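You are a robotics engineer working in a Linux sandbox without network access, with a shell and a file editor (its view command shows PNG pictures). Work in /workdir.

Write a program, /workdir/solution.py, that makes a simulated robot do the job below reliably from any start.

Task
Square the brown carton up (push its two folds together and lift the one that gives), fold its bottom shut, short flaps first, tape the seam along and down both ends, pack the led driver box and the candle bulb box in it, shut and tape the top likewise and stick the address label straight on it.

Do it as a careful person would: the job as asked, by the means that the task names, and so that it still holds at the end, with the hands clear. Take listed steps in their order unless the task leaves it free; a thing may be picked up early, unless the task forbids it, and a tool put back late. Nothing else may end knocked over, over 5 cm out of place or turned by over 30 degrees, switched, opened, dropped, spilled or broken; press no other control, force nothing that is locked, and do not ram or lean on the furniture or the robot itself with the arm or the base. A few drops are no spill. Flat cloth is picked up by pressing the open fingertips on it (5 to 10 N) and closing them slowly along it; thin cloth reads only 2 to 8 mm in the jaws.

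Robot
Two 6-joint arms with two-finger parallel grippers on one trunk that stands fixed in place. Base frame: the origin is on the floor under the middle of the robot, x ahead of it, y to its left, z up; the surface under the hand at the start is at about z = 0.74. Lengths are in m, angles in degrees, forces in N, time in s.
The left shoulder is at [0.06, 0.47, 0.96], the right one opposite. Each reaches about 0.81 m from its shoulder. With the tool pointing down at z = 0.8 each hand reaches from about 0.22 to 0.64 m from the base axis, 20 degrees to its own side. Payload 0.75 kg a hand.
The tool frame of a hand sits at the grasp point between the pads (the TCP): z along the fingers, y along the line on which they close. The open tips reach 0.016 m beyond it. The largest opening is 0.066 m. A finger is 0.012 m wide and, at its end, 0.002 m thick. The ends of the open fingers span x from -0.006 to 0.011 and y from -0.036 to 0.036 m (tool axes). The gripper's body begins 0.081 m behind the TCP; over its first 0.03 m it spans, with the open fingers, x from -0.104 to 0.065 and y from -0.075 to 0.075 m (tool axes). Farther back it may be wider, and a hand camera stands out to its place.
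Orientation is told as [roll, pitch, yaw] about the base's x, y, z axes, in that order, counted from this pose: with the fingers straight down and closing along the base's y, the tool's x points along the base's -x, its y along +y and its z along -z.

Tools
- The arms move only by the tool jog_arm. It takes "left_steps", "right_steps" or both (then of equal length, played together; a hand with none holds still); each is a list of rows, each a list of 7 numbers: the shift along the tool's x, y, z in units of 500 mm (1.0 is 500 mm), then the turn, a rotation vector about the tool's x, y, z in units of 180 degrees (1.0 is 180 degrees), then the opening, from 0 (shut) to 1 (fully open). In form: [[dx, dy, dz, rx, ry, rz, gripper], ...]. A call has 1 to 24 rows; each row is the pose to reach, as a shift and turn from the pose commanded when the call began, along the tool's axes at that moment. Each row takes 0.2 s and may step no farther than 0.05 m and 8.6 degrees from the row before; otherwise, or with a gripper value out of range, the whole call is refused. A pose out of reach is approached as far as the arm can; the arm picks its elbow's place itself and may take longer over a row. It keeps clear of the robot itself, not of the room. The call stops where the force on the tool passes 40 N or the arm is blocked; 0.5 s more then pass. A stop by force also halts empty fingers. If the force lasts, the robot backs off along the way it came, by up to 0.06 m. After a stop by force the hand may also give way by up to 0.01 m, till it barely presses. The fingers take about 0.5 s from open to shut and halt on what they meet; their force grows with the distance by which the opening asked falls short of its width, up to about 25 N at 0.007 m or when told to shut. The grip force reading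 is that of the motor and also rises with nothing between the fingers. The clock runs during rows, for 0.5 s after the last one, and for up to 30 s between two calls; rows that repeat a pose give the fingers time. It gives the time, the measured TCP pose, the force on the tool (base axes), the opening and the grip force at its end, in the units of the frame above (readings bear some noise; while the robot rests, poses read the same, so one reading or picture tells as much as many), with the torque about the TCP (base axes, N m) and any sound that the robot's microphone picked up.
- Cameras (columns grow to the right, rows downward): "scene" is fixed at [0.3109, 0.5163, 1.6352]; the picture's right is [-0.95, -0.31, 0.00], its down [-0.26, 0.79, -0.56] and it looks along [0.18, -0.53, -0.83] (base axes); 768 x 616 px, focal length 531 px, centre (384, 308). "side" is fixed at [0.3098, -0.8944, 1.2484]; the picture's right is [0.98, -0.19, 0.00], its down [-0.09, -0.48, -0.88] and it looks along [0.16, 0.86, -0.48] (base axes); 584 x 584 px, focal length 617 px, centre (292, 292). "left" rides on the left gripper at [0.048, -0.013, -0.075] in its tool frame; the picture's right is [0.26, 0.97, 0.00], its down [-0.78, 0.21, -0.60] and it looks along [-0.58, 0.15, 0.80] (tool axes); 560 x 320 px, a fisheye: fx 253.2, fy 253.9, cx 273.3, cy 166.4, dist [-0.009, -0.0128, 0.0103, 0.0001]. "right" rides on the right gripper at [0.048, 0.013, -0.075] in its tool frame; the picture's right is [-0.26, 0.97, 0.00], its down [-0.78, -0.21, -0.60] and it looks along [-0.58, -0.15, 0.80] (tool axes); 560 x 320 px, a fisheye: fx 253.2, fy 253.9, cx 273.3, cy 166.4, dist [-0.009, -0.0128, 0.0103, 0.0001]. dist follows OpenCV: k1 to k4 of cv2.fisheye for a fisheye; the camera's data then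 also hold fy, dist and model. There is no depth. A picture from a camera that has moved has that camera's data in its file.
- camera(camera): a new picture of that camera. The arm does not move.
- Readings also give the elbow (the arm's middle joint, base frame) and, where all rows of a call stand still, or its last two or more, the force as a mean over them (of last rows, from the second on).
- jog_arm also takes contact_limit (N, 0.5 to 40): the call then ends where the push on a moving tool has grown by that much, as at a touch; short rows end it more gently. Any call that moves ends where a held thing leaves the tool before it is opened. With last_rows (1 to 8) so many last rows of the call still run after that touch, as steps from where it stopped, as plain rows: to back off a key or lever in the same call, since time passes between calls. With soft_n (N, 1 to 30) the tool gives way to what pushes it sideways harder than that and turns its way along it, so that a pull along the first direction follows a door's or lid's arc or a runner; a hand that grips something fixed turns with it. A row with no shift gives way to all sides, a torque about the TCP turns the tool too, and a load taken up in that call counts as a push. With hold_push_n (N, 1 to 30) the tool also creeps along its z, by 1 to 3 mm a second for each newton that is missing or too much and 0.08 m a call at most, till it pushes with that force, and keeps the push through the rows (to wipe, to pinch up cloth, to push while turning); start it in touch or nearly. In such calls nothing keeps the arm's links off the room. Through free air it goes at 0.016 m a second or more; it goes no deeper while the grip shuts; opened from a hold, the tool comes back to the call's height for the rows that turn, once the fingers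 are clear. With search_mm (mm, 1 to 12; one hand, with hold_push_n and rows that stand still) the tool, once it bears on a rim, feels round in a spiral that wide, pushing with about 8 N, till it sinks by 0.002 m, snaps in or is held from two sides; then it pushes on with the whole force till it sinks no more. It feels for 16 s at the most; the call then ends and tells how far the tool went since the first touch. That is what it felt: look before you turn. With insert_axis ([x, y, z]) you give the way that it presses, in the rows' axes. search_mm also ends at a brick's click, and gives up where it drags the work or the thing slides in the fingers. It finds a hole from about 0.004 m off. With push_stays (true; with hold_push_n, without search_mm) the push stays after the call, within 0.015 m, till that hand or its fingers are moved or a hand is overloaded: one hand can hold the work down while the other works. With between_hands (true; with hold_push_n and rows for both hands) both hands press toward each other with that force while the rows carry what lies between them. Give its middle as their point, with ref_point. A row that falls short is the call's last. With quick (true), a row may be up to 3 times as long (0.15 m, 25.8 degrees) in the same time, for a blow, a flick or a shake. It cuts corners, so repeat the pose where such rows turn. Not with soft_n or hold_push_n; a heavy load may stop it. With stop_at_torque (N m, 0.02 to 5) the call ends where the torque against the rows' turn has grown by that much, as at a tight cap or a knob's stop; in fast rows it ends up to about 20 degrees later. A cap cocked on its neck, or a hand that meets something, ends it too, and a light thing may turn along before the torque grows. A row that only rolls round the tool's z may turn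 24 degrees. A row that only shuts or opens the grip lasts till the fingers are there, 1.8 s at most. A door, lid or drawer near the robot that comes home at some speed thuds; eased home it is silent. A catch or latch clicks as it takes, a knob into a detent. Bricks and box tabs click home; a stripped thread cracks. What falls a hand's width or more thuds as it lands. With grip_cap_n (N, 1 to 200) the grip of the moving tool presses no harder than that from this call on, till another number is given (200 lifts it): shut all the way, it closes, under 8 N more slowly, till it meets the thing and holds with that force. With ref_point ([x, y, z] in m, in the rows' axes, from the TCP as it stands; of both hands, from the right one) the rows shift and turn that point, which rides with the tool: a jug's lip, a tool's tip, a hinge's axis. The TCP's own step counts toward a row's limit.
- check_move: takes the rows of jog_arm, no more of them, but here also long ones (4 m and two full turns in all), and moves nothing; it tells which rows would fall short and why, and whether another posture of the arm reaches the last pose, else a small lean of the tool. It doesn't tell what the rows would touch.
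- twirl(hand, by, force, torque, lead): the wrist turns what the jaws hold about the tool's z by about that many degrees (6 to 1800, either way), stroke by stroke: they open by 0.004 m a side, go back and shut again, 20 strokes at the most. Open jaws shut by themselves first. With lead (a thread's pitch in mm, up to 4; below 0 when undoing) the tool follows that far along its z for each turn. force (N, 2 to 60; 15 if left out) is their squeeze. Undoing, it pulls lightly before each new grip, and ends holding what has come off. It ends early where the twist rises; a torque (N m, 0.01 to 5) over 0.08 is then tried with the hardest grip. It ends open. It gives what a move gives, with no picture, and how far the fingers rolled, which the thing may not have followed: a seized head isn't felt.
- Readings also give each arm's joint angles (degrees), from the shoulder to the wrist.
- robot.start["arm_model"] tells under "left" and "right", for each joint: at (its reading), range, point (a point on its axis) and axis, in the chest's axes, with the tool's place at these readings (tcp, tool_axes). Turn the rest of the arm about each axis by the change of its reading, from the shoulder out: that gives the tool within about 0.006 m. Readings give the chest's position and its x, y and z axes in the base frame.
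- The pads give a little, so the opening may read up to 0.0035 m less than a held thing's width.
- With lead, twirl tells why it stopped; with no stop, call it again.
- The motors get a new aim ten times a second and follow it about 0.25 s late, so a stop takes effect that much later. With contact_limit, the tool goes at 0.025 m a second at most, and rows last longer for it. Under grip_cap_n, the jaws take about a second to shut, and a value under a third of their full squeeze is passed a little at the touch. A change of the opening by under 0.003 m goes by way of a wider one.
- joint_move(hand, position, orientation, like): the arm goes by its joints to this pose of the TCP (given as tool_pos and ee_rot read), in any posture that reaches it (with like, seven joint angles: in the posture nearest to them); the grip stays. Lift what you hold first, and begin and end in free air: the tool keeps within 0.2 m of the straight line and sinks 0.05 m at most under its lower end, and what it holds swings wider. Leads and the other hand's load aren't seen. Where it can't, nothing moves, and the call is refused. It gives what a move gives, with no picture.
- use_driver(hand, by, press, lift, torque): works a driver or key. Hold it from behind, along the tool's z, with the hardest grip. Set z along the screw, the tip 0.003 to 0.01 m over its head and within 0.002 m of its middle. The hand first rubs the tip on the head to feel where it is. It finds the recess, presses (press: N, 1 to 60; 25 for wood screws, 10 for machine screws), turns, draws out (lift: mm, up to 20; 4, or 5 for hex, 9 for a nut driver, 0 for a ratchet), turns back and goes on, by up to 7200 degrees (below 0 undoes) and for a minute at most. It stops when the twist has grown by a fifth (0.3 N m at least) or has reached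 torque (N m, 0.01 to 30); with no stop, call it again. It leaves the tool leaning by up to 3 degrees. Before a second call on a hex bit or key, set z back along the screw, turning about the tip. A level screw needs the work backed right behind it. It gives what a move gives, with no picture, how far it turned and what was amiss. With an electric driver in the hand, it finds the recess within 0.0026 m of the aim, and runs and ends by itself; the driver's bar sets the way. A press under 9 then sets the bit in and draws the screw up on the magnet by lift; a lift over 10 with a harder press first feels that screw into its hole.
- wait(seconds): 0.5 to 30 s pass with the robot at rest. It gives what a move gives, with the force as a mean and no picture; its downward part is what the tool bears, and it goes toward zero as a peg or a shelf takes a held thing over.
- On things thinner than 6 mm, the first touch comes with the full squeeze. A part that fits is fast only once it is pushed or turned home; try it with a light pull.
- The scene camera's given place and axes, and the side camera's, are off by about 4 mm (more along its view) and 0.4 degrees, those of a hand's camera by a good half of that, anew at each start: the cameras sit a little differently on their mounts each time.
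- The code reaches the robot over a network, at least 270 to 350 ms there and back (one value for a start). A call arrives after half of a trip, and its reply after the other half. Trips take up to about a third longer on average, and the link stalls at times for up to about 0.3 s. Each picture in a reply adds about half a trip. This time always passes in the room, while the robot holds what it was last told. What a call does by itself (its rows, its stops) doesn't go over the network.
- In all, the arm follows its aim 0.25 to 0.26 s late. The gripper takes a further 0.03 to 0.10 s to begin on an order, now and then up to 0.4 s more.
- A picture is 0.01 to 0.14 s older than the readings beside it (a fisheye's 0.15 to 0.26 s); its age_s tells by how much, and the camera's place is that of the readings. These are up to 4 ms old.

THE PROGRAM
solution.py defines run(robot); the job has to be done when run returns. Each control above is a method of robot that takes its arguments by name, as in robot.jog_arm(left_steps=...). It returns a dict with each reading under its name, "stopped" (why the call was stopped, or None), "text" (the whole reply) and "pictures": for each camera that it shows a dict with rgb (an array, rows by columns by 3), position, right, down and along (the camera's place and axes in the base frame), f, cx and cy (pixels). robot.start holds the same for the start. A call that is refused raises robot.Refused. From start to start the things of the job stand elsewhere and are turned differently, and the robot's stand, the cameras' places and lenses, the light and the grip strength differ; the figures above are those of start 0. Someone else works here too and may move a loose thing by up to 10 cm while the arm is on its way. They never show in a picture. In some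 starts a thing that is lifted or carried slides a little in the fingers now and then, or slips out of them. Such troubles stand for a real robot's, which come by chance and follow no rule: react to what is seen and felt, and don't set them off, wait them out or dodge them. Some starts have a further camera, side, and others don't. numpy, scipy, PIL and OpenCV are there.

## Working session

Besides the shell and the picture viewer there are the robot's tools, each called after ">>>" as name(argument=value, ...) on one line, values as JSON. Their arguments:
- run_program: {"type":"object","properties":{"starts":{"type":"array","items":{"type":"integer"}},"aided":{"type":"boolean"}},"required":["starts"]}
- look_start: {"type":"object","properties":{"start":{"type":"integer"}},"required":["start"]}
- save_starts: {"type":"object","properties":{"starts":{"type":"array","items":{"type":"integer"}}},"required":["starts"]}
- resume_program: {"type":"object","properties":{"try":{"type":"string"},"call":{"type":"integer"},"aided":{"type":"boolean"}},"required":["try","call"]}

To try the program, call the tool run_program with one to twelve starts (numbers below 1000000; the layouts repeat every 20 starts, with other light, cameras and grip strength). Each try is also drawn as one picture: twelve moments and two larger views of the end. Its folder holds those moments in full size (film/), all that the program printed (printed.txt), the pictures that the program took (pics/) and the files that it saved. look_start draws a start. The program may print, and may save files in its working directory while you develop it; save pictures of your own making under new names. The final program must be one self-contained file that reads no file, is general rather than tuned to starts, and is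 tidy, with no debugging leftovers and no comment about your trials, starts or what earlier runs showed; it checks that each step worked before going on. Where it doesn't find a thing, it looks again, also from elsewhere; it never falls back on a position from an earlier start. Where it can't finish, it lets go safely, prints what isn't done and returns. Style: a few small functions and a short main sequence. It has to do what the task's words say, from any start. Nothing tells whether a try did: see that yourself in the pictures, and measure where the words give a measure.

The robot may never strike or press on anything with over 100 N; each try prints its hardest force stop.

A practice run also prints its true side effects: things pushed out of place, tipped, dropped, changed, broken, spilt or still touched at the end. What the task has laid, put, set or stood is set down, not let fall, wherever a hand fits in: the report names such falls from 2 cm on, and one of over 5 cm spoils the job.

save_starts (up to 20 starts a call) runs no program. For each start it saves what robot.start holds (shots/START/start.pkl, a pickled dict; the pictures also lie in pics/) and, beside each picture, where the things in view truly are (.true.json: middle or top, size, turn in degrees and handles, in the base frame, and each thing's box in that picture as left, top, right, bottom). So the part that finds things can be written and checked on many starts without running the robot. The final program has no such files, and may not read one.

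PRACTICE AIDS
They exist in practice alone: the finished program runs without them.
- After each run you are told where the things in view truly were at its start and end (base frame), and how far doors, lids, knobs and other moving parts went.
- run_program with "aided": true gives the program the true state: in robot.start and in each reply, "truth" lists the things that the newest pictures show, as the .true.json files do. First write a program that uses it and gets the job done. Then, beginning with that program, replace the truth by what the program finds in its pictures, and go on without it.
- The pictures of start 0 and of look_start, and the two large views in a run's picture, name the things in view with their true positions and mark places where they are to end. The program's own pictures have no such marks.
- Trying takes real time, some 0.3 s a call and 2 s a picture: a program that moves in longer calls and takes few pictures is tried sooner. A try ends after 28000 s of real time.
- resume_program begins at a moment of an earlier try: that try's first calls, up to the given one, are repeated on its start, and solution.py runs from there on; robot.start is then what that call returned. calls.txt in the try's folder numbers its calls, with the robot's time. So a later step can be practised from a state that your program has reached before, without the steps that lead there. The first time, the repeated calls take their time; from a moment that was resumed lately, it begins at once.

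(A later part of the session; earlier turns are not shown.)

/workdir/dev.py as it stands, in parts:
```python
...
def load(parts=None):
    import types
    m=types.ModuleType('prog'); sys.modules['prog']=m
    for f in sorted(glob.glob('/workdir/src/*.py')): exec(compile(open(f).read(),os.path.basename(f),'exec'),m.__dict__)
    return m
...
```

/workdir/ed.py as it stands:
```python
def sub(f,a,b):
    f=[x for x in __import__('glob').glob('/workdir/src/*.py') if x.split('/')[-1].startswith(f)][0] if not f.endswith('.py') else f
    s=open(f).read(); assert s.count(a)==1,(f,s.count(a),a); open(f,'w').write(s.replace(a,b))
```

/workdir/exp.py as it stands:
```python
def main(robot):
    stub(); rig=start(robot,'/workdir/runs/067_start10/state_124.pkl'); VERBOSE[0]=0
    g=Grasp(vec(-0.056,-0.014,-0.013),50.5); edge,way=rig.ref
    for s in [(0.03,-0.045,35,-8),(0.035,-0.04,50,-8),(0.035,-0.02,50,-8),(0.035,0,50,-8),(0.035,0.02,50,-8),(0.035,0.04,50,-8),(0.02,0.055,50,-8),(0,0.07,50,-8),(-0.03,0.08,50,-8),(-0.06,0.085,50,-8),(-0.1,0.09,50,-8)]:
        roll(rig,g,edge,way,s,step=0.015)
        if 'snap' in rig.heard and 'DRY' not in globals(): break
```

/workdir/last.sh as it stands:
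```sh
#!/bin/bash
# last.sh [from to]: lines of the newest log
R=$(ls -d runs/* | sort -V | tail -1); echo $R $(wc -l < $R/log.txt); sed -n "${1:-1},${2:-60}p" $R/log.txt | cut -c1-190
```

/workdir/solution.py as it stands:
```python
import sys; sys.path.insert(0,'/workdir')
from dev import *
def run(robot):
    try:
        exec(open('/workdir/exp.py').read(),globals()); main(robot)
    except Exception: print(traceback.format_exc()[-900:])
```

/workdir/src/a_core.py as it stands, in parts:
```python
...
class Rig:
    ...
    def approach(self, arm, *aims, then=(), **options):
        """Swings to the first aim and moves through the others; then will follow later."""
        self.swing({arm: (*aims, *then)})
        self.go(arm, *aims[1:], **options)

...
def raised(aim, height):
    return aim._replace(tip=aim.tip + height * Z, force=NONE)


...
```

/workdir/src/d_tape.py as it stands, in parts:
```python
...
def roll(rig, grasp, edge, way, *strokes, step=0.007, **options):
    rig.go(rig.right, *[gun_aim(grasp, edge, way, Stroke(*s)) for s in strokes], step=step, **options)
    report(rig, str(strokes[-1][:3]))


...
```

>>> resume_program(try="067_start10", call=124, aided=true)

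```text
start 10: the program ran to its end; ended at 311 s after 10 calls; force stops 0; side effects: order back bottom is still touched; order gun is still touched; picture: runs/068_start10/film.png
truly, at the start (base frame, m): brown carton middle [0.378, 0.083, 0.742], turned 9.0 degrees; led driver box middle [0.314, -0.302, 0.76], turned 55.0 degrees; brown carton inside top [0.385, 0.039, 0.813], turned 9.0 degrees; candle bulb box middle [0.453, -0.313, 0.76], turned 69.0 degrees; address label middle [0.622, -0.304, 0.815], turned -84.0 degrees; brown carton left bottom flap middle [0.362, -0.003, 0.748], turned to 0.0 degrees (shut 90.0, open 0.0); brown carton left wall middle [0.348, 0.078, 0.748], turned to 2.0 degrees (shut 90.0, open 0.0); brown carton front bottom flap middle [0.392, -0.002, 0.742], turned to 0.0 degrees (shut 90.0, open 0.0); brown carton left top flap middle [0.335, 0.16, 0.748], turned to 0.0 degrees (shut 90.0, open 0.0); brown carton front top flap middle [0.364, 0.168, 0.742], turned to 0.0 degrees (shut 90.0, open 0.0); label feeder middle [0.648, -0.301, 0.777], turned -84.0 degrees; brown carton back wall middle [0.516, 0.106, 0.751], turned to 178.0 degrees (shut 90.0, open 0.0); brown carton back bottom flap middle [0.53, 0.021, 0.751], turned to 0.0 degrees (shut 90.0, open 0.0); brown carton back top flap middle [0.502, 0.191, 0.751], turned to 0.0 degrees (shut 90.0, open 0.0); brown carton right bottom flap middle [0.559, 0.03, 0.744], turned to -0.0 degrees (shut 90.0, open 0.0); brown carton right top flap middle [0.532, 0.192, 0.744], turned to -0.0 degrees (shut 90.0, open 0.0)
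truly, at the end (base frame, m): brown carton middle [0.313, -0.079, 0.861], turned -31.0 degrees; led driver box middle [0.314, -0.302, 0.76], turned 55.0 degrees; brown carton inside top [0.35, -0.017, 0.906], turned -31.0 degrees; candle bulb box middle [0.453, -0.313, 0.76], turned 69.0 degrees; address label middle [0.622, -0.304, 0.815], turned -84.0 degrees; brown carton back bottom flap middle [0.375, 0.01, 0.912], turned to 90.7 degrees (shut 90.0, open 0.0); brown carton back wall middle [0.393, 0.04, 0.861], turned to 92.8 degrees (shut 90.0, open 0.0); blue tape gun middle [0.257, 0.028, 1.131], turned -38.0 degrees; brown carton right bottom flap middle [0.411, -0.053, 0.9], turned to 102.8 degrees (shut 90.0, open 0.0); brown carton left bottom flap middle [0.295, 0.014, 0.9], turned to 102.8 degrees (shut 90.0, open 0.0); brown carton front bottom flap middle [0.332, -0.048, 0.912], turned to 90.6 degrees (shut 90.0, open 0.0); brown carton right wall middle [0.44, -0.072, 0.861], turned to 87.2 degrees (shut 90.0, open 0.0); brown carton left wall middle [0.266, 0.034, 0.861], turned to 87.2 degrees (shut 90.0, open 0.0); brown carton back top flap middle [0.393, 0.04, 0.775], turned to 1.2 degrees (shut 90.0, open 0.0); brown carton right top flap middle [0.44, -0.072, 0.779], turned to -0.0 degrees (shut 90.0, open 0.0); brown carton left top flap middle [0.266, 0.034, 0.779], turned to 0.0 degrees (shut 90.0, open 0.0)
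truly, parts that move: brown carton left bottom flap turns from 90 (shut) to 0 (open) degrees: 0 at the start, 0 to 102.8 on the way, 102.8 at the end; brown carton left wall turns from 90 (shut) to 0 (open) degrees: 2 at the start, 2 to 87.2 on the way, 87.2 at the end; brown carton front bottom flap turns from 90 (shut) to 0 (open) degrees: 0 at the start, 0 to 90.7 on the way, 90.6 at the end; brown carton left top flap turns from 90 (shut) to 0 (open) degrees: 0 at the start, 0 to 0 on the way, 0 at the end; brown carton front top flap turns from 90 (shut) to 0 (open) degrees: 0 at the start, 0 to 2.8 on the way, 0.8 at the end; brown carton back wall turns from 90 (shut) to 0 (open) degrees: 178 at the start, 92.8 to 178 on the way, 92.8 at the end; brown carton back bottom flap turns from 90 (shut) to 0 (open) degrees: 0 at the start, 0 to 90.7 on the way, 90.7 at the end; brown carton back top flap turns from 90 (shut) to 0 (open) degrees: 0 at the start, -0.8 to 1.2 on the way, 1.2 at the end
```

```bash
cd /workdir && ./last.sh | sed 's/c\[3.*rb103//'
```

```text
runs/068_start10 11
[125] (0.03, -0.045, 35) R[126 132 1010] e[2 -1 -2] w25.7 piv56 pry-13.3 al40 roller[47 22 -62] tip[-56 -11 -17]
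[126] (0.035, -0.04, 50) R[157 114 1046] e[1 1 -4] w25.7 piv56 pry-13.0 al55 roller[55 20 -52] tip[-56 -11 -17]
[127] (0.035, -0.02, 50) R[158 113 1068] e[2 -1 -2] w25.7 piv56 pry-12.7 al55 roller[55 20 -31] tip[-56 -10 -17]
[128] (0.035, 0, 50) R[158 113 1087] e[2 -1 -3] w25.7 piv55 pry-13.0 al56 roller[56 19 -12] tip[-55 -10 -17]
[129] (0.035, 0.02, 50) R[158 113 1110] e[2 -1 0] w25.7 piv56 pry-13.1 al56 roller[57 19 10] tip[-56 -10 -17]
[130] (0.035, 0.04, 50) R[158 113 1129] e[2 0 0] w25.7 piv55 pry-13.3 al56 roller[58 16 30] tip[-55 -10 -17]
[131] (0.02, 0.055, 50) R[171 108 1140] e[2 2 -4] w25.7 piv56 pry-12.9 al55 roller[42 18 42] tip[-56 -10 -17]
[132] (0, 0.07, 50) R[186 97 1155] e[1 2 -4] w25.7 piv55 pry-13.1 al56 roller[23 17 57] tip[-55 -10 -16]
[133] (-0.03, 0.08, 50) R[211 81 1166] e[0 2 -3] w25.7 piv56 pry-12.9 al55 roller[-6 20 69] tip[-54 -10 -17]
  >> 134 heard: snap
[134] (-0.06, 0.085, 50) R[236 66 1170] e[-1 2 -4] w25.7 piv55 pry-13.2 al56 roller[-35 19 72] tip[-54 -10 -16]
```

```bash
cd /workdir && python3 - <<'E'
from ed import sub
sub('d','''def gun_grasp(gun):''','''def twist(arm):
    """How far the gun has stayed pried round, from how wide it holds the jaws."""
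    return np.interp(arm.width, [0.0218, 0.0224, 0.028], [0, 4, 17])


def gun_grasp(gun):''')
sub('d',"(0.011, -0.043, slope, -5, -3)","(0.011, -0.043, slope, -twist(rig.right), -3)")
sub('d',"Stroke(-0.013, -0.045, slope, 11, yaw=-7)","Stroke(-0.013, -0.045, slope, 13, yaw=-9)")
sub('d',"slope, -1, yaw=-7)","slope, -1, yaw=-9)")
sub('d',"(7, 9, 11)","(7.5, 9.5, 11.5)")
sub('d',"(-0.013, -0.045, slope, 11, push, 0, -7)","(-0.013, -0.045, slope, 13, push, 0, -9)")
sub('d',"(-0.013, -0.025, slope, 11, push, 1, -7), (-0.012, -0.008, slope - 2, 10, push, 1, -5)","(-0.013, -0.025, slope, 12, push, 1, -9), (-0.012, -0.008, slope - 2, 11, 7, 1, -6)")
sub('d',"(-0.003, 0.011, 42, 10, 1.5, -5)","(-0.01, 0.011, 44, 9, 1, -5)")
sub('d','''    roll(rig, grasp, edge, way, (0.035, -0.04, 50, -4), (0.035, 0.04, 48, -4), (0, 0.07, 48, -4),
         (-0.1, 0.09, 55, -4), step=0.015)''','''    pry = -twist(rig.right)
    roll(rig, grasp, edge, way, (0.035, -0.04, 52, pry), (0.035, 0.04, 54, pry), (0, 0.06, 56, pry),
         (-0.1, 0.08, 60, pry), step=0.015)''')
sub('d','''    rig.approach(arm, down._replace(tip=down.tip + vec(-0.12, 0, 0.26)), Aim(down.tip + vec(-0.02, 0, 0.16)),
                 raised(down, 0.07), step=0.02)
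''','''    rig.approach(arm, down._replace(tip=down.tip + vec(-0.12, 0, 0.26)), Aim(down.tip + vec(-0.02, 0, 0.16)))
    down = down._replace(axes=rot(Z, twist(arm)) @ down.axes)
    rig.go(arm, raised(down, 0.07), step=0.02)
''')
E
cat an15.py | head -30; python3 - <<'E'
import json,numpy as np
for s in range(20):
    T={}
    import glob
    for f in glob.glob(f'/workdir/shots/{s}/pics/*.true.json'):
        for t in json.load(open(f))['things']: T[t['name']]=t
    g=lambda n:('%5.2f %5.2f %4.0f'%(*T[n]['centre'][:2],T[n].get('yaw',0)) if n in T else ' '*16)
    print('%2d'%s,'|'.join(g(n) for n in('brown carton','led driver box','candle bulb box','address label','blue tape gun')))
E
```

```text
from vis import *
import glob
from collections import Counter
C=Counter()
for s in sorted(map(int,os.listdir('shots'))):
    T={}
    for f in glob.glob(f'shots/{s}/pics/*.true.json'):
        for t in json.load(open(f))['things']: T[t['name']]=t
    for n,t in T.items():
        if 'size' in t: C[(n,tuple(t['size']),tuple(t.get('foot_top_z',())))]+=1
    cam=Cam(loadpic(f'shots/{s}/pics/000_scene.png'))
    im=cam.rect(A(0.3,0.0,0.74),-Y,X,0.9,0.3,0.002).astype(float)
    teal=(im[...,1]>im[...,0]*1.12)&(im[...,1]>im[...,2]*0.9)&(im[...,1]>40)
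    teal=cv2.morphologyEx(teal.astype(np.uint8),cv2.MORPH_OPEN,np.ones((5,5)))>0
    xs=0.45-(np.arange(150)+.5)*0.002; ys=0.45-(np.arange(450)+.5)*0.002
    pts=np.array([(ys[j],xs[teal[:,j]].min()) for j in range(450) if teal[:,j].any()])
    best=max(((np.abs(pts[:,1]-x0-k*pts[:,0])<0.003).sum(),x0,k) for x0 in np.arange(0.18,0.32,0.002) for k in np.arange(-0.12,0.12,0.005))
    print(s,'edge %.3f slope %.3f n%d'%(best[1],best[2],best[0]),end=' | ')
print()
for k,v in sorted(C.items()): print(k,v)
 0  0.43  0.13   52| 0.46 -0.41  112| 0.47 -0.09  158| 0.59 -0.22 -106|                
 1  0.37  0.15   44| 0.32 -0.30 -125| 0.47 -0.26  111| 0.61 -0.30  -93|                
 2                 | 0.36 -0.38   51| 0.40 -0.18 -106| 0.53 -0.28 -105|                
 3                 | 0.35 -0.24  100| 0.47 -0.27  -54| 0.60 -0.23  -93| 0.61 -0.45   -1
 4  0.45  0.24  -23| 0.34 -0.25  137| 0.47 -0.10  -86| 0.59 -0.11 -117| 0.61 -0.33    5
 5  0.46  0.05  133| 0.44 -0.23  -57| 0.58 -0.19 -118| 0.57 -0.34  -96|                
 6  0.42  0.24   19| 0.56 -0.05 -178| 0.39 -0.17  -57| 0.56 -0.20  -97|                
 7  0.47  0.09   64| 0.36 -0.27  -91| 0.30 -0.11  104| 0.61 -0.15  -95|                
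 8                 | 0.33 -0.42   95| 0.42 -0.35   80| 0.58 -0.32  -79|                
 9                 | 0.50 -0.12   82| 0.39 -0.27  111| 0.61 -0.17 -110|                
10  0.38  0.08    9| 0.31 -0.30   55| 0.45 -0.31   69| 0.62 -0.30  -84|                
11  0.40  0.08  -70| 0.34 -0.23  -67| 0.47 -0.29   94| 0.60 -0.19  -62|                
12  0.48  0.23  110| 0.35 -0.21   61| 0.46 -0.20  -86| 0.66 -0.16  -88|                
13  0.39  0.22  -41| 0.36 -0.22 -166| 0.38 -0.09  -17| 0.56 -0.15 -116|                
14  0.45  0.28   64| 0.43  0.08 -173| 0.40 -0.14  -80| 0.57 -0.11  -95|                
15  0.42  0.27  -73| 0.33 -0.25 -173| 0.38 -0.10   92| 0.53 -0.10 -124|                
16  0.49  0.22 -106| 0.31 -0.17  -80| 0.42 -0.22   79| 0.56 -0.11  -97|                
17  0.51  0.18  102| 0.39 -0.27   53| 0.53 -0.11  -76| 0.64 -0.14  -96|                
18  0.45  0.24   -7| 0.36 -0.02   88| 0.35 -0.18  110| 0.56 -0.09  -66|                
19  0.52  0.20 -110| 0.31 -0.15  110| 0.43 -0.21  106| 0.60 -0.19  -85|                
```

```bash
cd /workdir && ls && wc -l src/*.py dev.py dry.py exp.py solution.py && cat src/a_core.py
```

```text
__pycache__
an1.py
an10.py
an11.py
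an12.py
an13.py
an14.py
an15.py
an16.py
an2.py
an20.py
an21.py
an2g.py
an3.py
an4.py
an5.py
an6.py
an7.py
an8.py
an9.py
cal1.py
cal2.py
crop.py
crop3d.py
dev.py
dry.py
ed.py
exp.py
last.sh
lib.py
mont.py
pics
rec.py
rec2.py
runs
shots
solution.py
src
start0
tab.py
tp.py
v
vis.py
  356 src/a_core.py
   22 src/b_stub.py
  236 src/c_carton.py
  146 src/d_tape.py
   20 src/e_pack.py
  109 dev.py
   82 dry.py
    6 exp.py
    6 solution.py
  983 total
"""Squares up a flat carton, tapes its bottom, packs two boxes, tapes its top and labels it.

Lengths are in m, angles in degrees, forces in N. A hand's place is the point between its
fingertips; its axes are the columns of a matrix, z along the fingers and y across the jaws.
"""
from collections import namedtuple
from contextlib import suppress
from itertools import product

import cv2
import numpy as np
from scipy.ndimage import gaussian_filter1d, map_coordinates
from scipy.optimize import least_squares
from scipy.spatial.transform import Rotation

X, Y, Z = np.eye(3)
NONE = np.zeros(3)
TABLE = 0.74


class Trouble(Exception):
    """A step did not work out."""


# ---------------------------------------------------------------- geometry

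def vec(*values):
    return np.array(values, float)


def norm(v):
    return float(np.linalg.norm(v))


def unit(v):
    return v / norm(v)


def sin(deg):
    return np.sin(np.radians(deg))


def cos(deg):
    return np.cos(np.radians(deg))


def wrap(deg, period=360):
    return (deg + period / 2) % period - period / 2


def heading(deg):
    return vec(cos(deg), sin(deg), 0)


def yaw_of(v):
    return np.degrees(np.arctan2(v[1], v[0]))


def left_of(v):
    return vec(-v[1], v[0], 0)


def at_height(p, z):
    return vec(p[0], p[1], z)


def rot(axis, deg=1.0):
    """Rotation about a unit axis, or by a rotation vector in degrees."""
    return cv2.Rodrigues(np.radians(axis * deg))[0]


def turn_between(a, b):
    """Rotation vector, in degrees, that takes axes a to axes b."""
    return Rotation.from_matrix(b @ a.T).as_rotvec(degrees=True)


def frame(z, y):
    z = unit(z)
    y = unit(y - z * (y @ z))
    return np.c_[np.cross(y, z), y, z]


def lean(toward, deg, y):
    """Hand axes with the fingers pointing down, tipped by deg toward a level direction."""
    return frame(toward * sin(deg) - Z * cos(deg), y)


def facing(toward, pitch):
    """Hand axes with the camera up and the fingers pitched below a level direction."""
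    return lean(toward, 90 - pitch, -left_of(toward))


# ---------------------------------------------------------------- arms

UPPER_ARM, FOREARM, HAND, TIP = vec(0.05955, 0, 0.3), 0.3, 0.2157, 0.016
FLANGE = np.array([[0, 0, 1], [0, 1, 0], [-1, 0, 0]], float)
DOWN = np.diag([-1.0, 1, -1])
LOW, HIGH = vec(-175, -104, 2, -175, -105, -175), vec(175, 70, 178, 175, 126, 175)
STIFFNESS = vec(80, 200, 200, 44, 54, 13.6)
REACH = 0.575

# Where a hand is to go; a field left out stays as it was. force is what the hand is to exert.
Aim = namedtuple("Aim", "tip axes grip force", defaults=(None,) * 4)


class Arm:
    """One arm: its kinematics, its calibration and what it was last told."""

    def __init__(self, name, reply):
        self.name = name
        self.side = 1 if name == "left" else -1
        self.shoulder = vec(0.06, 0.47 * self.side, 0.96)
        self.errors = np.zeros(12)    # of the six joint readings and of the camera's mount
        self.contact = NONE           # where it pushes, in hand axes from the tip
        self.load = NONE, 0.0         # where a carried weight acts, and how much it is
        self.grip = 1.0
        self.read(reply)
        self.restart()

    def read(self, reply):
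        angles = Rotation.from_euler("xyz", reply[self.name + "_ee_rot"], degrees=True)
        axes = angles.as_matrix() @ DOWN
        self.reading = vec(*reply[self.name + "_tool_pos"]) + TIP * axes[:, 2], axes
        self.joints = np.delete(vec(*reply[self.name + "_joint angles"]), 2)
        self.width = reply[self.name + "_grip_width"]

    def restart(self):
        """Takes the pose that the arm has now as the one that it was told."""
        self.sent, self.planned = self.reading, self.joints + self.errors[:6]
        self.trend, self.force, self.adrift = np.zeros(6), NONE, True

    def measured(self):
        return self.forward(self.joints + self.errors[:6])

    def aim(self):
        return Aim(*self.forward(self.planned), self.grip, self.force)

    def forward(self, q):
        axes = rot(Z, -self.side * q[0]) @ rot(Y, q[1])
        elbow = self.shoulder + axes @ UPPER_ARM
        axes = axes @ rot(Y, q[2] - 90)
        wrist = elbow + FOREARM * axes[:, 0]
        axes = axes @ rot(X, -self.side * q[3]) @ rot(Y, q[4]) @ rot(X, -self.side * q[5])
        return wrist + HAND * axes[:, 0], axes @ FLANGE

    def stretch(self, tip, axes):
        return norm(tip - HAND * axes[:, 2] - self.shoulder)

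    def postures(self, tip, axes):
        """The joint angles for a pose, with the wrist bent either way."""
        wrist = tip - HAND * axes[:, 2] - self.shoulder
        a, d, out = norm(UPPER_ARM), norm(wrist), norm(wrist[:2])
        if d > a + FOREARM - 0.004:
            raise Trouble(f"the {self.name} hand cannot reach there")
        upper = np.arctan2(wrist[2], out) + np.arccos((a * a + d * d - FOREARM ** 2) / (2 * a * d))
        fore = np.degrees(np.arctan2(wrist[2] - a * np.sin(upper), out - a * np.cos(upper)))
        q1 = np.degrees(np.arctan2(UPPER_ARM[2], UPPER_ARM[0]) - upper)
        rest = (rot(Z, yaw_of(wrist)) @ rot(Y, -fore)).T @ axes @ FLANGE.T
        q3, q4, q5 = Rotation.from_matrix(rest).as_euler("XYX", degrees=True)
        q = vec(yaw_of(wrist), q1, 90 - fore - q1, q3, q4, q5) * [-self.side, 1, 1, -self.side, 1, -self.side]
        return q, wrap(q * [1, 1, 1, 1, -1, 1] + [0, 0, 0, 180, 0, 180])

    def inverse(self, tip, axes, near):
        options = [near + wrap(q - near) for q in self.postures(tip, axes)]
        return min(options, key=lambda q: np.abs(q - near).sum())

    def posture_for(self, aims):
        """Joint angles for the first aim from which the arm can go on through all the others."""
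        def cost(first):
            track = [first]
            for aim in complete(self.aim(), aims):
                track.append(self.inverse(aim.tip, aim.axes, track[-1]))
            margin = min((np.array(track) - LOW).min(), (HIGH - np.array(track)).min())
            return 100 * max(12 - margin, 0) + 0.3 * np.abs(first - self.planned).sum() + 100 * (first[4] < -10)
        return min(self.postures(*aims[0][:2]), key=cost)

    def joint_track(self, goal, grip, n):
        """Steps by the joints to a goal, on which the hand does not dip."""
        track, heights = [], (self.aim().tip[2], self.forward(goal)[0][2])
        shares = np.arange(1, n + 1) / n
        bent = np.abs(np.interp(shares, (0, 1), (self.planned[4], goal[4]))) > 16
        rolls = np.cumsum(bent + 1e-3) / np.sum(bent + 1e-3)    # a straight wrist must not roll
        for t, roll in zip(shares, rolls):
            q = self.planned + vec(t, t, t, roll, t, roll) * (goal - self.planned)
            tip, axes = self.forward(q)
            dip = np.interp(t, (0, 1), heights) - tip[2]
            if dip > 0 and self.stretch(tip + dip * Z, axes) < 0.6:
                q[:3] = self.postures(tip + dip * Z, axes)[0][:3]
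            track.append((q, self.grip if grip is None else grip, NONE))
        return track

    def deflection(self, q, point, force):
        """How far the soft joints give way when a point of the hand exerts a force."""
        def work(q):
            tip, axes = self.forward(q)
            return force @ (tip + axes @ point)
        if not force.any():
            return np.zeros(6)
        torque = [(work(q + 0.01 * e) - work(q)) / np.radians(0.01) for e in np.eye(6)]
        return np.degrees(torque / STIFFNESS)

    def motor_pose(self, q, force):
        """The pose to ask for so that the arm gets to q despite sag, friction and the force."""
        self.trend = np.clip(self.trend + (q - self.planned) / 0.15, -1, 1)
        self.planned, self.force = q, force
        upper, fore = norm(UPPER_ARM) * cos(78.8 - q[1]), FOREARM * cos(q[1] + q[2] - 90)
        sag = vec(0, 0.25 + 3.4 * upper + 0.9 * fore, 0.48, 0, -0.06, 0)
        friction = vec(0.17, 0.25 + 1.4 * upper + fore, 0.58, 0.25, 0.3, 0.24)
        give = self.deflection(q, self.contact, force) + self.deflection(q, self.load[0], self.load[1] * Z)
        return self.forward(q - self.errors[:6] - sag + friction * self.trend + give)


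def complete(start, aims):
    """The aims with the fields that they leave out filled in."""
    filled = [start]
    for aim in aims:
        filled.append(Aim(*[old if new is None else new for old, new in zip(filled[-1], aim)]))
    return filled[1:]


def blend(a, b, t):
    """The pose a share t of the way from pose a to pose b."""
    return a[0] + t * (b[0] - a[0]), rot(turn_between(a[1], b[1]), t) @ a[1]


def rows_needed(a, b, step, turn):
    return max(norm(b[0] - a[0]) / step, norm(turn_between(a[1], b[1])) / turn)


class Rig:
    """The robot, and what has been learnt about it and its table."""

    def __init__(self, robot):
        self.robot = robot
        self.left, self.right = Arm("left", robot.start), Arm("right", robot.start)
        self.arms = self.left, self.right
        self.scene_error = np.zeros(6)
        self.edge = None
        self.heard = ""

    def call(self, name, **arguments):
        try:
            reply = getattr(self.robot, name)(**arguments)
        except self.robot.Refused as refusal:
            raise Trouble(f"{name} was refused: {refusal}")
        for arm in self.arms:
            if arm.name + "_ee_rot" in reply:
                arm.read(reply)
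        self.heard += "".join(line for line in reply["text"].split("\n") if line.startswith("heard"))
        return reply

    def send(self, rows):
        """Sends rows, each {arm: (tip, axes, grip)}, as shifts and turns from the last pose."""
        steps = {}
        for arm in rows[0]:
            start, base = arm.sent
            steps[arm.name + "_steps"] = [
                [*(base.T @ (tip - start - TIP * (axes - base)[:, 2]) / 0.5).tolist(),
                 *(base.T @ turn_between(base, axes) / 180).tolist(), float(grip)]
                for tip, axes, grip in (row[arm] for row in rows)]
        reply = self.call("jog_arm", **steps)
        short = "out of reach" in reply["text"]
        for arm, (tip, axes, grip) in rows[-1].items():
            arm.sent, arm.grip, arm.adrift = (tip, axes), grip, arm.adrift or short
            if reply["stopped"] or short and norm(arm.measured()[0] - arm.aim().tip) > 0.03:
                arm.restart()
                raise Trouble(reply["stopped"] or f"the {arm.name} hand fell short")

    def play(self, tracks):
        """Plays {arm: [(joint angles, grip, force), ...]}, the arms in step."""
        rows, last = [], {arm: arm.sent for arm in tracks}
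        for points in zip(*tracks.values()):
            poses = {arm: arm.motor_pose(q, force) for arm, (q, _, force) in zip(tracks, points)}
            n = 1 + int(max(rows_needed(last[arm], poses[arm], 0.046, 8.3) for arm in tracks))
            rows += [{arm: (*blend(last[arm], poses[arm], (i + 1) / n), point[1])
                      for arm, point in zip(tracks, points)} for i in range(n)]
            last = poses
        for i in range(0, len(rows), 24):
            self.send(rows[i:i + 24])

    def move(self, paths, step=0.03, turn=6, hold=0):
        """Moves the hands of {arm: [aims]} on straight lines, in step."""
        tracks = {arm: [(arm.planned, arm.grip, arm.force)] for arm in paths}
        paths = {arm: [arm.aim()] + complete(arm.aim(), aims) for arm, aims in paths.items()}
        for legs in zip(*[zip(aims, aims[1:]) for aims in paths.values()]):
            n = 1 + int(max(max(rows_needed(a, b, step, turn), norm(b.force - a.force) / 2.5) for a, b in legs))
            for (arm, (a, b)), t in product(zip(paths, legs), np.arange(1, n + 1) / n):
                q = arm.inverse(*blend(a, b, t), tracks[arm][-1][0])
                if (q < LOW - 1).any() or (q > HIGH + 1).any():
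                    raise Trouble(f"the {arm.name} arm cannot take that pose")
                tracks[arm].append((q, b.grip, a.force + t * (b.force - a.force)))
        self.play({arm: track[1:] + track[-1:] * hold for arm, track in tracks.items()})

    def go(self, arm, *aims, **options):
        self.move({arm: aims}, **options)

    def both(self, *pairs, **options):
        """Moves both hands through pairs of aims, the left one first."""
        self.move(dict(zip(self.arms, zip(*pairs))), **options)

    def shift(self, arms, by, **options):
        """Moves a hand, or several, by a vector and takes their push off."""
        arms = [arms] if isinstance(arms, Arm) else arms
        self.move({arm: [within_reach(arm, Aim(arm.aim().tip + by, arm.aim().axes, force=NONE))]
                   for arm in arms}, **options)

    def swing(self, paths):
        """Goes through free air to the first aim of each {arm: [aims]}, in a posture fit for the rest."""
        goals = {arm: arm.posture_for(aims) for arm, aims in paths.items()}
        n = 1 + int(max(np.max(np.abs(q - arm.planned) / [4, 4, 4, 7, 6, 8]) for arm, q in goals.items()))
        self.play({arm: arm.joint_track(goals[arm], aims[0].grip, n) for arm, aims in paths.items()})
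        for arm in goals:
            if arm.adrift or np.abs(arm.joints + arm.errors[:6] - arm.planned).max() > 3:
                self.anchor(arm)

    def anchor(self, arm):
        """Brings an arm that has strayed to its planned posture, if the robot finds a way."""
        tip, axes = arm.motor_pose(arm.planned, NONE)
        angles = Rotation.from_matrix(axes @ DOWN).as_euler("xyz", degrees=True)
        with suppress(Trouble):
            self.call("joint_move", hand=arm.name, position=(tip - TIP * axes[:, 2]).tolist(),
                      orientation=angles.tolist(), like=np.insert(arm.planned, 2, 0).tolist())
            arm.sent, arm.adrift = (tip, axes), False

    def approach(self, arm, *aims, then=(), **options):
        """Swings to the first aim and moves through the others; then will follow later."""
        self.swing({arm: (*aims, *then)})
        self.go(arm, *aims[1:], **options)

    def approach_both(self, *pairs, then=()):
        self.swing(dict(zip(self.arms, zip(*pairs, *then))))
        self.both(*pairs[1:])


def raised(aim, height):
    return aim._replace(tip=aim.tip + height * Z, force=NONE)


def raised_pair(pair, height):
    return [raised(aim, height) for aim in pair]


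def within_reach(arm, aim):
    """The aim, with the fingers tipped outward as far as the arm needs to reach it."""
    away = unit(at_height(aim.tip - arm.shoulder, 0))
    for deg in range(0, 60, 2):
        axes = rot(-left_of(away), deg) @ aim.axes
        if arm.stretch(aim.tip, axes) < REACH:
            break
    return aim._replace(axes=axes)


def reach_down(arm, points, y):
    """Hand axes that point as nearly down as the arm can at all the points."""
    far = max(points, key=lambda p: norm(p - arm.shoulder))
    return within_reach(arm, Aim(far, frame(-Z, y))).axes
```

```bash
cd /workdir && cat src/b_stub.py src/c_carton.py
```

```text
# ---------------------------------------------------------------- things

Thing = namedtuple("Thing", "centre u")
Tube = namedtuple("Tube", "centre u angle")
Carton = namedtuple("Carton", "centre u skew shorts longs")
INVERTED, UPRIGHT = TABLE + 0.1715, TABLE + 0.1035
ROLL = 1


def viewpoint(arm, target, yaw, pitch, distance, roll=0):
    """The aim at which the hand's camera looks at the target, just past the fingers."""
    sight = heading(yaw) * cos(pitch) - Z * sin(pitch)
    axes = rot(sight, roll) @ facing(heading(yaw), pitch - 18)
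    return Aim(target - distance * sight - axes @ vec(0.048, 0, -0.091), axes, 1)


def watch(rig, target, arms, distance=0.33):
    """Pictures of the target from the scene camera and from each arm's own side."""
    rig.swing({arm: [viewpoint(arm, target, -75 * arm.side, 50, distance)] for arm in arms})
    return [photograph(rig, name) for name in ["scene"] + [arm.name for arm in arms]]


# ---------------------------------------------------------------- squaring the carton up

def pair(pose):
    """The aims of the left and the right hand from pose(-1) and pose(1)."""
    return pose(-1), pose(1)


def drag_flat(rig, start, *goals):
    """Drags the flat carton with the left fingertips pressed on its middle."""
    points = [p + 0.009 * Z for p in (start, *goals)]
    axes = reach_down(rig.left, points, heading(70))
    rig.approach(rig.left, Aim(points[0] + 0.07 * Z, axes, 0), Aim(points[0] + 0.015 * Z))
    rig.go(rig.left, Aim(points[0], force=-5 * Z), *map(Aim, points[1:]), step=0.015, hold=1)
    rig.shift(rig.left, 0.07 * Z)


def push_track(flat, corner, angle):
    """Contact points, push directions and centres while a push near a corner turns the flat carton."""
    track, centre, n = [], flat.centre, 1 + int(abs(angle) / 4)
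    for i in range(n + 1):
        u = rot(Z, angle * i / n) @ flat.u
        push = corner * np.sign(angle) * left_of(u)
        track.append((centre + corner * 0.145 * u - 0.121 * push, push, centre))
        centre = centre + push * 0.08 * np.radians(abs(angle) / n)
    return track


def turning_plan(rig, flat, angle):
    """The corner to push and the shift that gives the flat carton and the hand room for the turn."""
    plans = []
    for corner in (1, -1):
        track = push_track(flat, corner, angle)
        shift = vec(max(0.43, rig.edge + 0.16), 0.24, TABLE) - (track[0][2] + track[-1][2]) / 2
        xs = [(point - 0.03 * push + shift)[0] for point, push, _ in track]
        extra = max(0.28 - min(xs), 0) - max(max(xs) - 0.63, 0)
        plans.append((abs(extra), corner, shift + extra * X))
    return min(plans)[1:]


def turn_flat(rig, flat, angle):
    """Turns the flat carton by about that angle with a push on its edge."""
    angle = np.clip(angle - 2 * np.sign(angle), -60, 60) / 1.1
    corner, shift = turning_plan(rig, flat, angle)
    if norm(shift) > 0.03:
        drag_flat(rig, flat.centre, flat.centre + shift)
        return
    track = [(point - 0.010 * push + 0.004 * Z, push) for point, push, _ in push_track(flat, corner, angle)]
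    axes = reach_down(rig.left, [point - 0.03 * push for point, push in track], heading(70))
    first, last = track[0][0] - 0.022 * track[0][1], track[-1][0] - 0.012 * track[-1][1]
    rig.approach(rig.left, Aim(first + 0.07 * Z, axes, 0), Aim(first))
    rig.go(rig.left, *[Aim(point) for point, _ in track], Aim(last), step=0.015)
    rig.shift(rig.left, 0.07 * Z)


def place_flat(rig):
    """Brings the flat carton between the hands, the fold that gives on the right."""
    goal = vec(np.clip(rig.edge + 0.1, 0.365, 0.41), 0.04, TABLE)
    for _ in range(24):
        flat = find_flat(rig)
        angle = wrap(-90 - yaw_of(flat.u))
        near = norm(flat.centre - goal) < 0.06
        if abs(angle) > (12 if near else 6):
            turn_flat(rig, flat, angle)
        elif norm(flat.centre - goal) > 0.02:
            drag_flat(rig, flat.centre, vec(goal[0], flat.centre[1], TABLE), goal)
        else:
            return flat
    raise Trouble("the flat carton does not go to its place")


def chisel(tube):
    """The left hand as a stop at the fold that stays on the table."""
    return Aim(tube.centre - 0.101 * tube.u + 0.003 * Z, lean(tube.u, 42, -tube.u), 0)


def on_wall(tube, angle, along, out=0.0):
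    """A point on the lying tube's right wall when that stands at the given angle."""
    up, normal = tube.u * cos(angle) + Z * sin(angle), tube.u * sin(angle) - Z * cos(angle)
    return tube.centre + 0.1 * tube.u + 0.0037 * Z + along * up + out * normal


def open_tube(rig, flat):
    """Pushes the two folds together and lifts the right one till the walls stand."""
    u, tube = flat.u, Tube(flat.centre - 0.07 * flat.u, flat.u, 0)
    ramp = lambda tilt: lean(-u, tilt, -left_of(u))
    stop, lift = chisel(tube), Aim(flat.centre + 0.173 * u + 0.006 * Z, ramp(32), 1)
    apart = stop._replace(tip=stop.tip - 0.013 * u), lift._replace(tip=lift.tip + 0.013 * u)
    rig.approach_both(raised_pair(apart, 0.1), raised_pair(apart, 0.012))
    rig.both([aim._replace(tip=aim.tip - 0.003 * Z, force=-2 * Z) for aim in apart], hold=2)
    stop = stop._replace(tip=at_height(stop.tip, rig.left.measured()[0][2]))
    low = at_height(lift.tip, rig.right.measured()[0][2] - 0.002)
    squeeze = lambda force, tip, tilt=32: (stop._replace(force=force * u), Aim(tip, ramp(tilt), 1, -force * u))
    rig.both(squeeze(3, low), step=0.006, hold=1)
    rig.both(squeeze(5, low + 0.017 * Z), step=0.006, hold=1)
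    rig.both(squeeze(12, low + 0.017 * Z), hold=2)
    arc = [(17, 0.141, 8, 35), (37, 0.138, 5, 40), (57, 0.134, 4, 45), (77, 0.129, 4, 50), (86, 0.129, 3, 50)]
    arc += [(70, 0.131, 0, 48), (50, 0.135, 0, 45), (30, 0.138, 0, 45)]
    rig.both(*[squeeze(force, on_wall(tube, angle, r), tilt) for angle, r, force, tilt in arc], step=0.012)
    rig.shift(rig.right, 0.05 * u)
    rig.shift(rig.right, 0.1 * Z)


def hook(tube, angle, force=NONE):
    """The right hand with one finger behind the right wall and the other over the top wall."""
    axes = lean(-tube.u, np.interp(angle, [37, 90], [60, 32]), Z - tube.u)
    return Aim(on_wall(tube, angle, 0.128, 0.007) + 0.015 * axes[:, 1], axes, 0.45, force)


def set_creases(rig, tube, most):
    """Bends the walls past square, so far that they spring back to square."""
    u, start = tube.u, hook(tube, tube.angle)
    clear = start._replace(tip=start.tip + 0.04 * u)
    rig.approach(rig.right, raised(clear, 0.08), clear)
    rig.go(rig.right, start, *[hook(tube, a, -3 * u) for a in np.linspace(tube.angle, 90, 6)], step=0.012)
    rig.go(rig.right, Aim(rig.right.aim().tip - 0.004 * Z, force=-3 * u - 8 * Z), hold=1)
    top = lambda a: Aim(on_wall(tube, a, 0.14) - 0.058 * u + 0.003 * Z, lean(u, 38, -u), 0,
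                        -np.interp(a, [90, 130], [10, 5]) * Z)
    aside = rig.left.aim().tip - 0.04 * u
    rig.go(rig.left, Aim(aside + 0.01 * Z, force=NONE), Aim(at_height(aside, TABLE + 0.185)),
           raised(top(90), 0.035), raised(top(90), 0.008))
    rig.go(rig.left, top(90), hold=1)
    rig.go(rig.right, Aim(rig.right.aim().tip + 0.015 * Z + 0.01 * u, force=NONE),
           Aim(rig.right.aim().tip + 0.06 * Z + 0.1 * u))
    angles = np.linspace(90, most, 7)
    rig.go(rig.left, *map(top, angles), step=0.012, hold=2)
    rig.go(rig.left, *[raised(top(a), 0.004) for a in np.linspace(most, 100, 4)], step=0.015)
    rig.shift(rig.left, 0.06 * Z)


def square_up(rig):
    """Makes a square tube of the flat carton."""
    open_tube(rig, place_flat(rig))
    tube = find_tube(rig, arms=[rig.right])
    if tube.angle < 20:
        raise Trouble("the carton did not open")
    set_creases(rig, tube, 133)


def clamp(centre, axis, half, pitch, roll=0, force=0):
    """Both hands on opposite walls; axis points to the right hand, roll turns about it."""
    return pair(lambda s: Aim(centre + s * half * axis, rot(axis, roll) @ facing(-s * axis, pitch),
                              0.75, -s * force * axis))


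def work_place(rig):
    """Where the standing carton is folded and taped, and the direction of its seam there."""
    x = np.clip(rig.edge + 0.095, 0.35, 0.405)
    return vec(x, -0.015 - 0.3 * (x - 0.35), TABLE), heading(-30 - 60 * (x - 0.35))


def stand_up(rig):
    """Stands the lying tube on its top flaps."""
    tube = find_tube(rig)
    centre = on_wall(tube, tube.angle, 0.07) - 0.1 * tube.u
    place = vec(work_place(rig)[0][0] + 0.015, 0.02, TABLE + 0.121)
    wide = clamp(centre, tube.u, 0.135, 35)
    carry = [clamp(at_height(centre, TABLE + 0.155), tube.u, 0.104, 15, 0, 8),
             clamp(place + 0.034 * Z, -Y, 0.104, 0, -90, 8)]
    rig.approach_both(raised_pair(wide, 0.12), wide, then=carry)
    rig.both(clamp(centre, tube.u, 0.104, 35, 0, 8), step=0.01, hold=2)
    rig.both(*carry, step=0.02, turn=5)
    rig.both(clamp(place, -Y, 0.104, 0, -90, 8), step=0.01, hold=1)
    rig.both(clamp(place, -Y, 0.13, 0, -90), step=0.01)
    rig.both(clamp(place + 0.13 * Z, -Y, 0.18, 20, -45))


# ---------------------------------------------------------------- folding the flaps

def straddle(carton, s, inside, height, tilt, grip=1.0, force=NONE):
    """A hand across the end wall at s: its inner fingertip so far inside it and above its hinge."""
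    u = carton.u
    axes = rot(u, 8) @ lean(-s * u, tilt, -u)
    finger = carton.centre + s * (0.1 - inside) * u + (height - 0.002) * Z
    return Aim(finger - s * 0.033 * grip * axes[:, 1], axes, grip, force)


def on_short(carton, s, angle):
    """The inner finger on the short flap at s, which is folded in by that angle."""
    up, push = vec(sin(angle), cos(angle)), vec(cos(angle), -sin(angle))
    inside, height = 0.04 * up - 0.004 * push
    force = 3 * (-s * carton.u * push[0] + Z * push[1])
    return straddle(carton, s, inside, height, np.interp(angle, [0, 90], [25, 5]), force=force)


def deep(carton, s, grip=1.0, force=NONE):
    """A hand with the end wall at s midway between its fingers."""
    return straddle(carton, s, 0.033 * grip, -0.02, 0, grip, force)


def push_shorts(rig, carton, then=()):
    """Folds both short flaps in from outside and dips the inner fingers into the carton."""
    ready = pair(lambda s: straddle(carton, s, -0.04, 0.048, 25))
    rig.approach_both(raised_pair(ready, 0.07), ready, then=then)
    rig.both(*[pair(lambda s: on_short(carton, s, a)) for a in range(0, 91, 15)], step=0.012)
    rig.both(pair(lambda s: deep(carton, s, 1, 2 * s * carton.u - 3.5 * Z)), step=0.008, hold=1)


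def fold_bottom_shorts(rig):
    """Creases the short flaps against the walls and, holding it by them, turns the carton for taping."""
    carton = find_carton(rig, INVERTED)
    place, u = work_place(rig)
    turn = wrap(yaw_of(u) - yaw_of(carton.u))
    way = [carton._replace(centre=carton.centre + t * at_height(place - carton.centre, 0) + 0.008 * Z,
                           u=rot(Z, t * turn) @ carton.u) for t in np.linspace(0, 1, 7)]
    goal = way[-1]._replace(centre=way[-1].centre - 0.008 * Z)
    carry = [pair(lambda s: deep(c, s, 0)) for c in way + [goal]]
    push_shorts(rig, carton, carry)
    rig.both(pair(lambda s: deep(carton, s, 0)), hold=3)
    if not all(0.002 < arm.width < 0.012 for arm in rig.arms):
        raise Trouble("the short flaps are not pinched")
    rig.both(*carry, step=0.015, turn=4, hold=1)
    rig.both(pair(lambda s: deep(goal, s)), hold=1)
    rig.both(pair(lambda s: straddle(goal, s, 0.025, 0.01, 0)), step=0.015)
    rig.shift(rig.arms, 0.085 * Z)


def on_long(carton, s, angle, out=0.007, press=1.0):
    """A hand on the long flap on its side s, which is folded in by that angle."""
    inward = s * left_of(carton.u)
    up, push = inward * sin(angle) + Z * cos(angle), inward * cos(angle) - Z * sin(angle)
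    tip = carton.centre - 0.07 * inward + 0.055 * up - out * push
    force = press * 0.12 * (0.42 * max(angle, 0) + 5) * push
    axes = facing(inward, np.interp(angle, [0, 90], [25, 40])) if s < 0 else lean(inward, 40, left_of(inward))
    return Aim(tip, axes, 0.7, force)


def fold_bottom_longs(rig):
    """Creases both long flaps at once; they spring half open again."""
    carton = find_carton(rig, INVERTED)
    ready = pair(lambda s: on_long(carton, s, 0, 0.025, 0))
    fold = [pair(lambda s: on_long(carton, s, a)) for a in range(0, 91, 15)]
    rig.approach_both(raised_pair(ready, 0.06), ready, then=fold)
    rig.both(*fold, step=0.012, hold=1)
    rig.both(pair(lambda s: on_long(carton, s, 40, 0.015, 0)), raised_pair(ready, 0.06))
```

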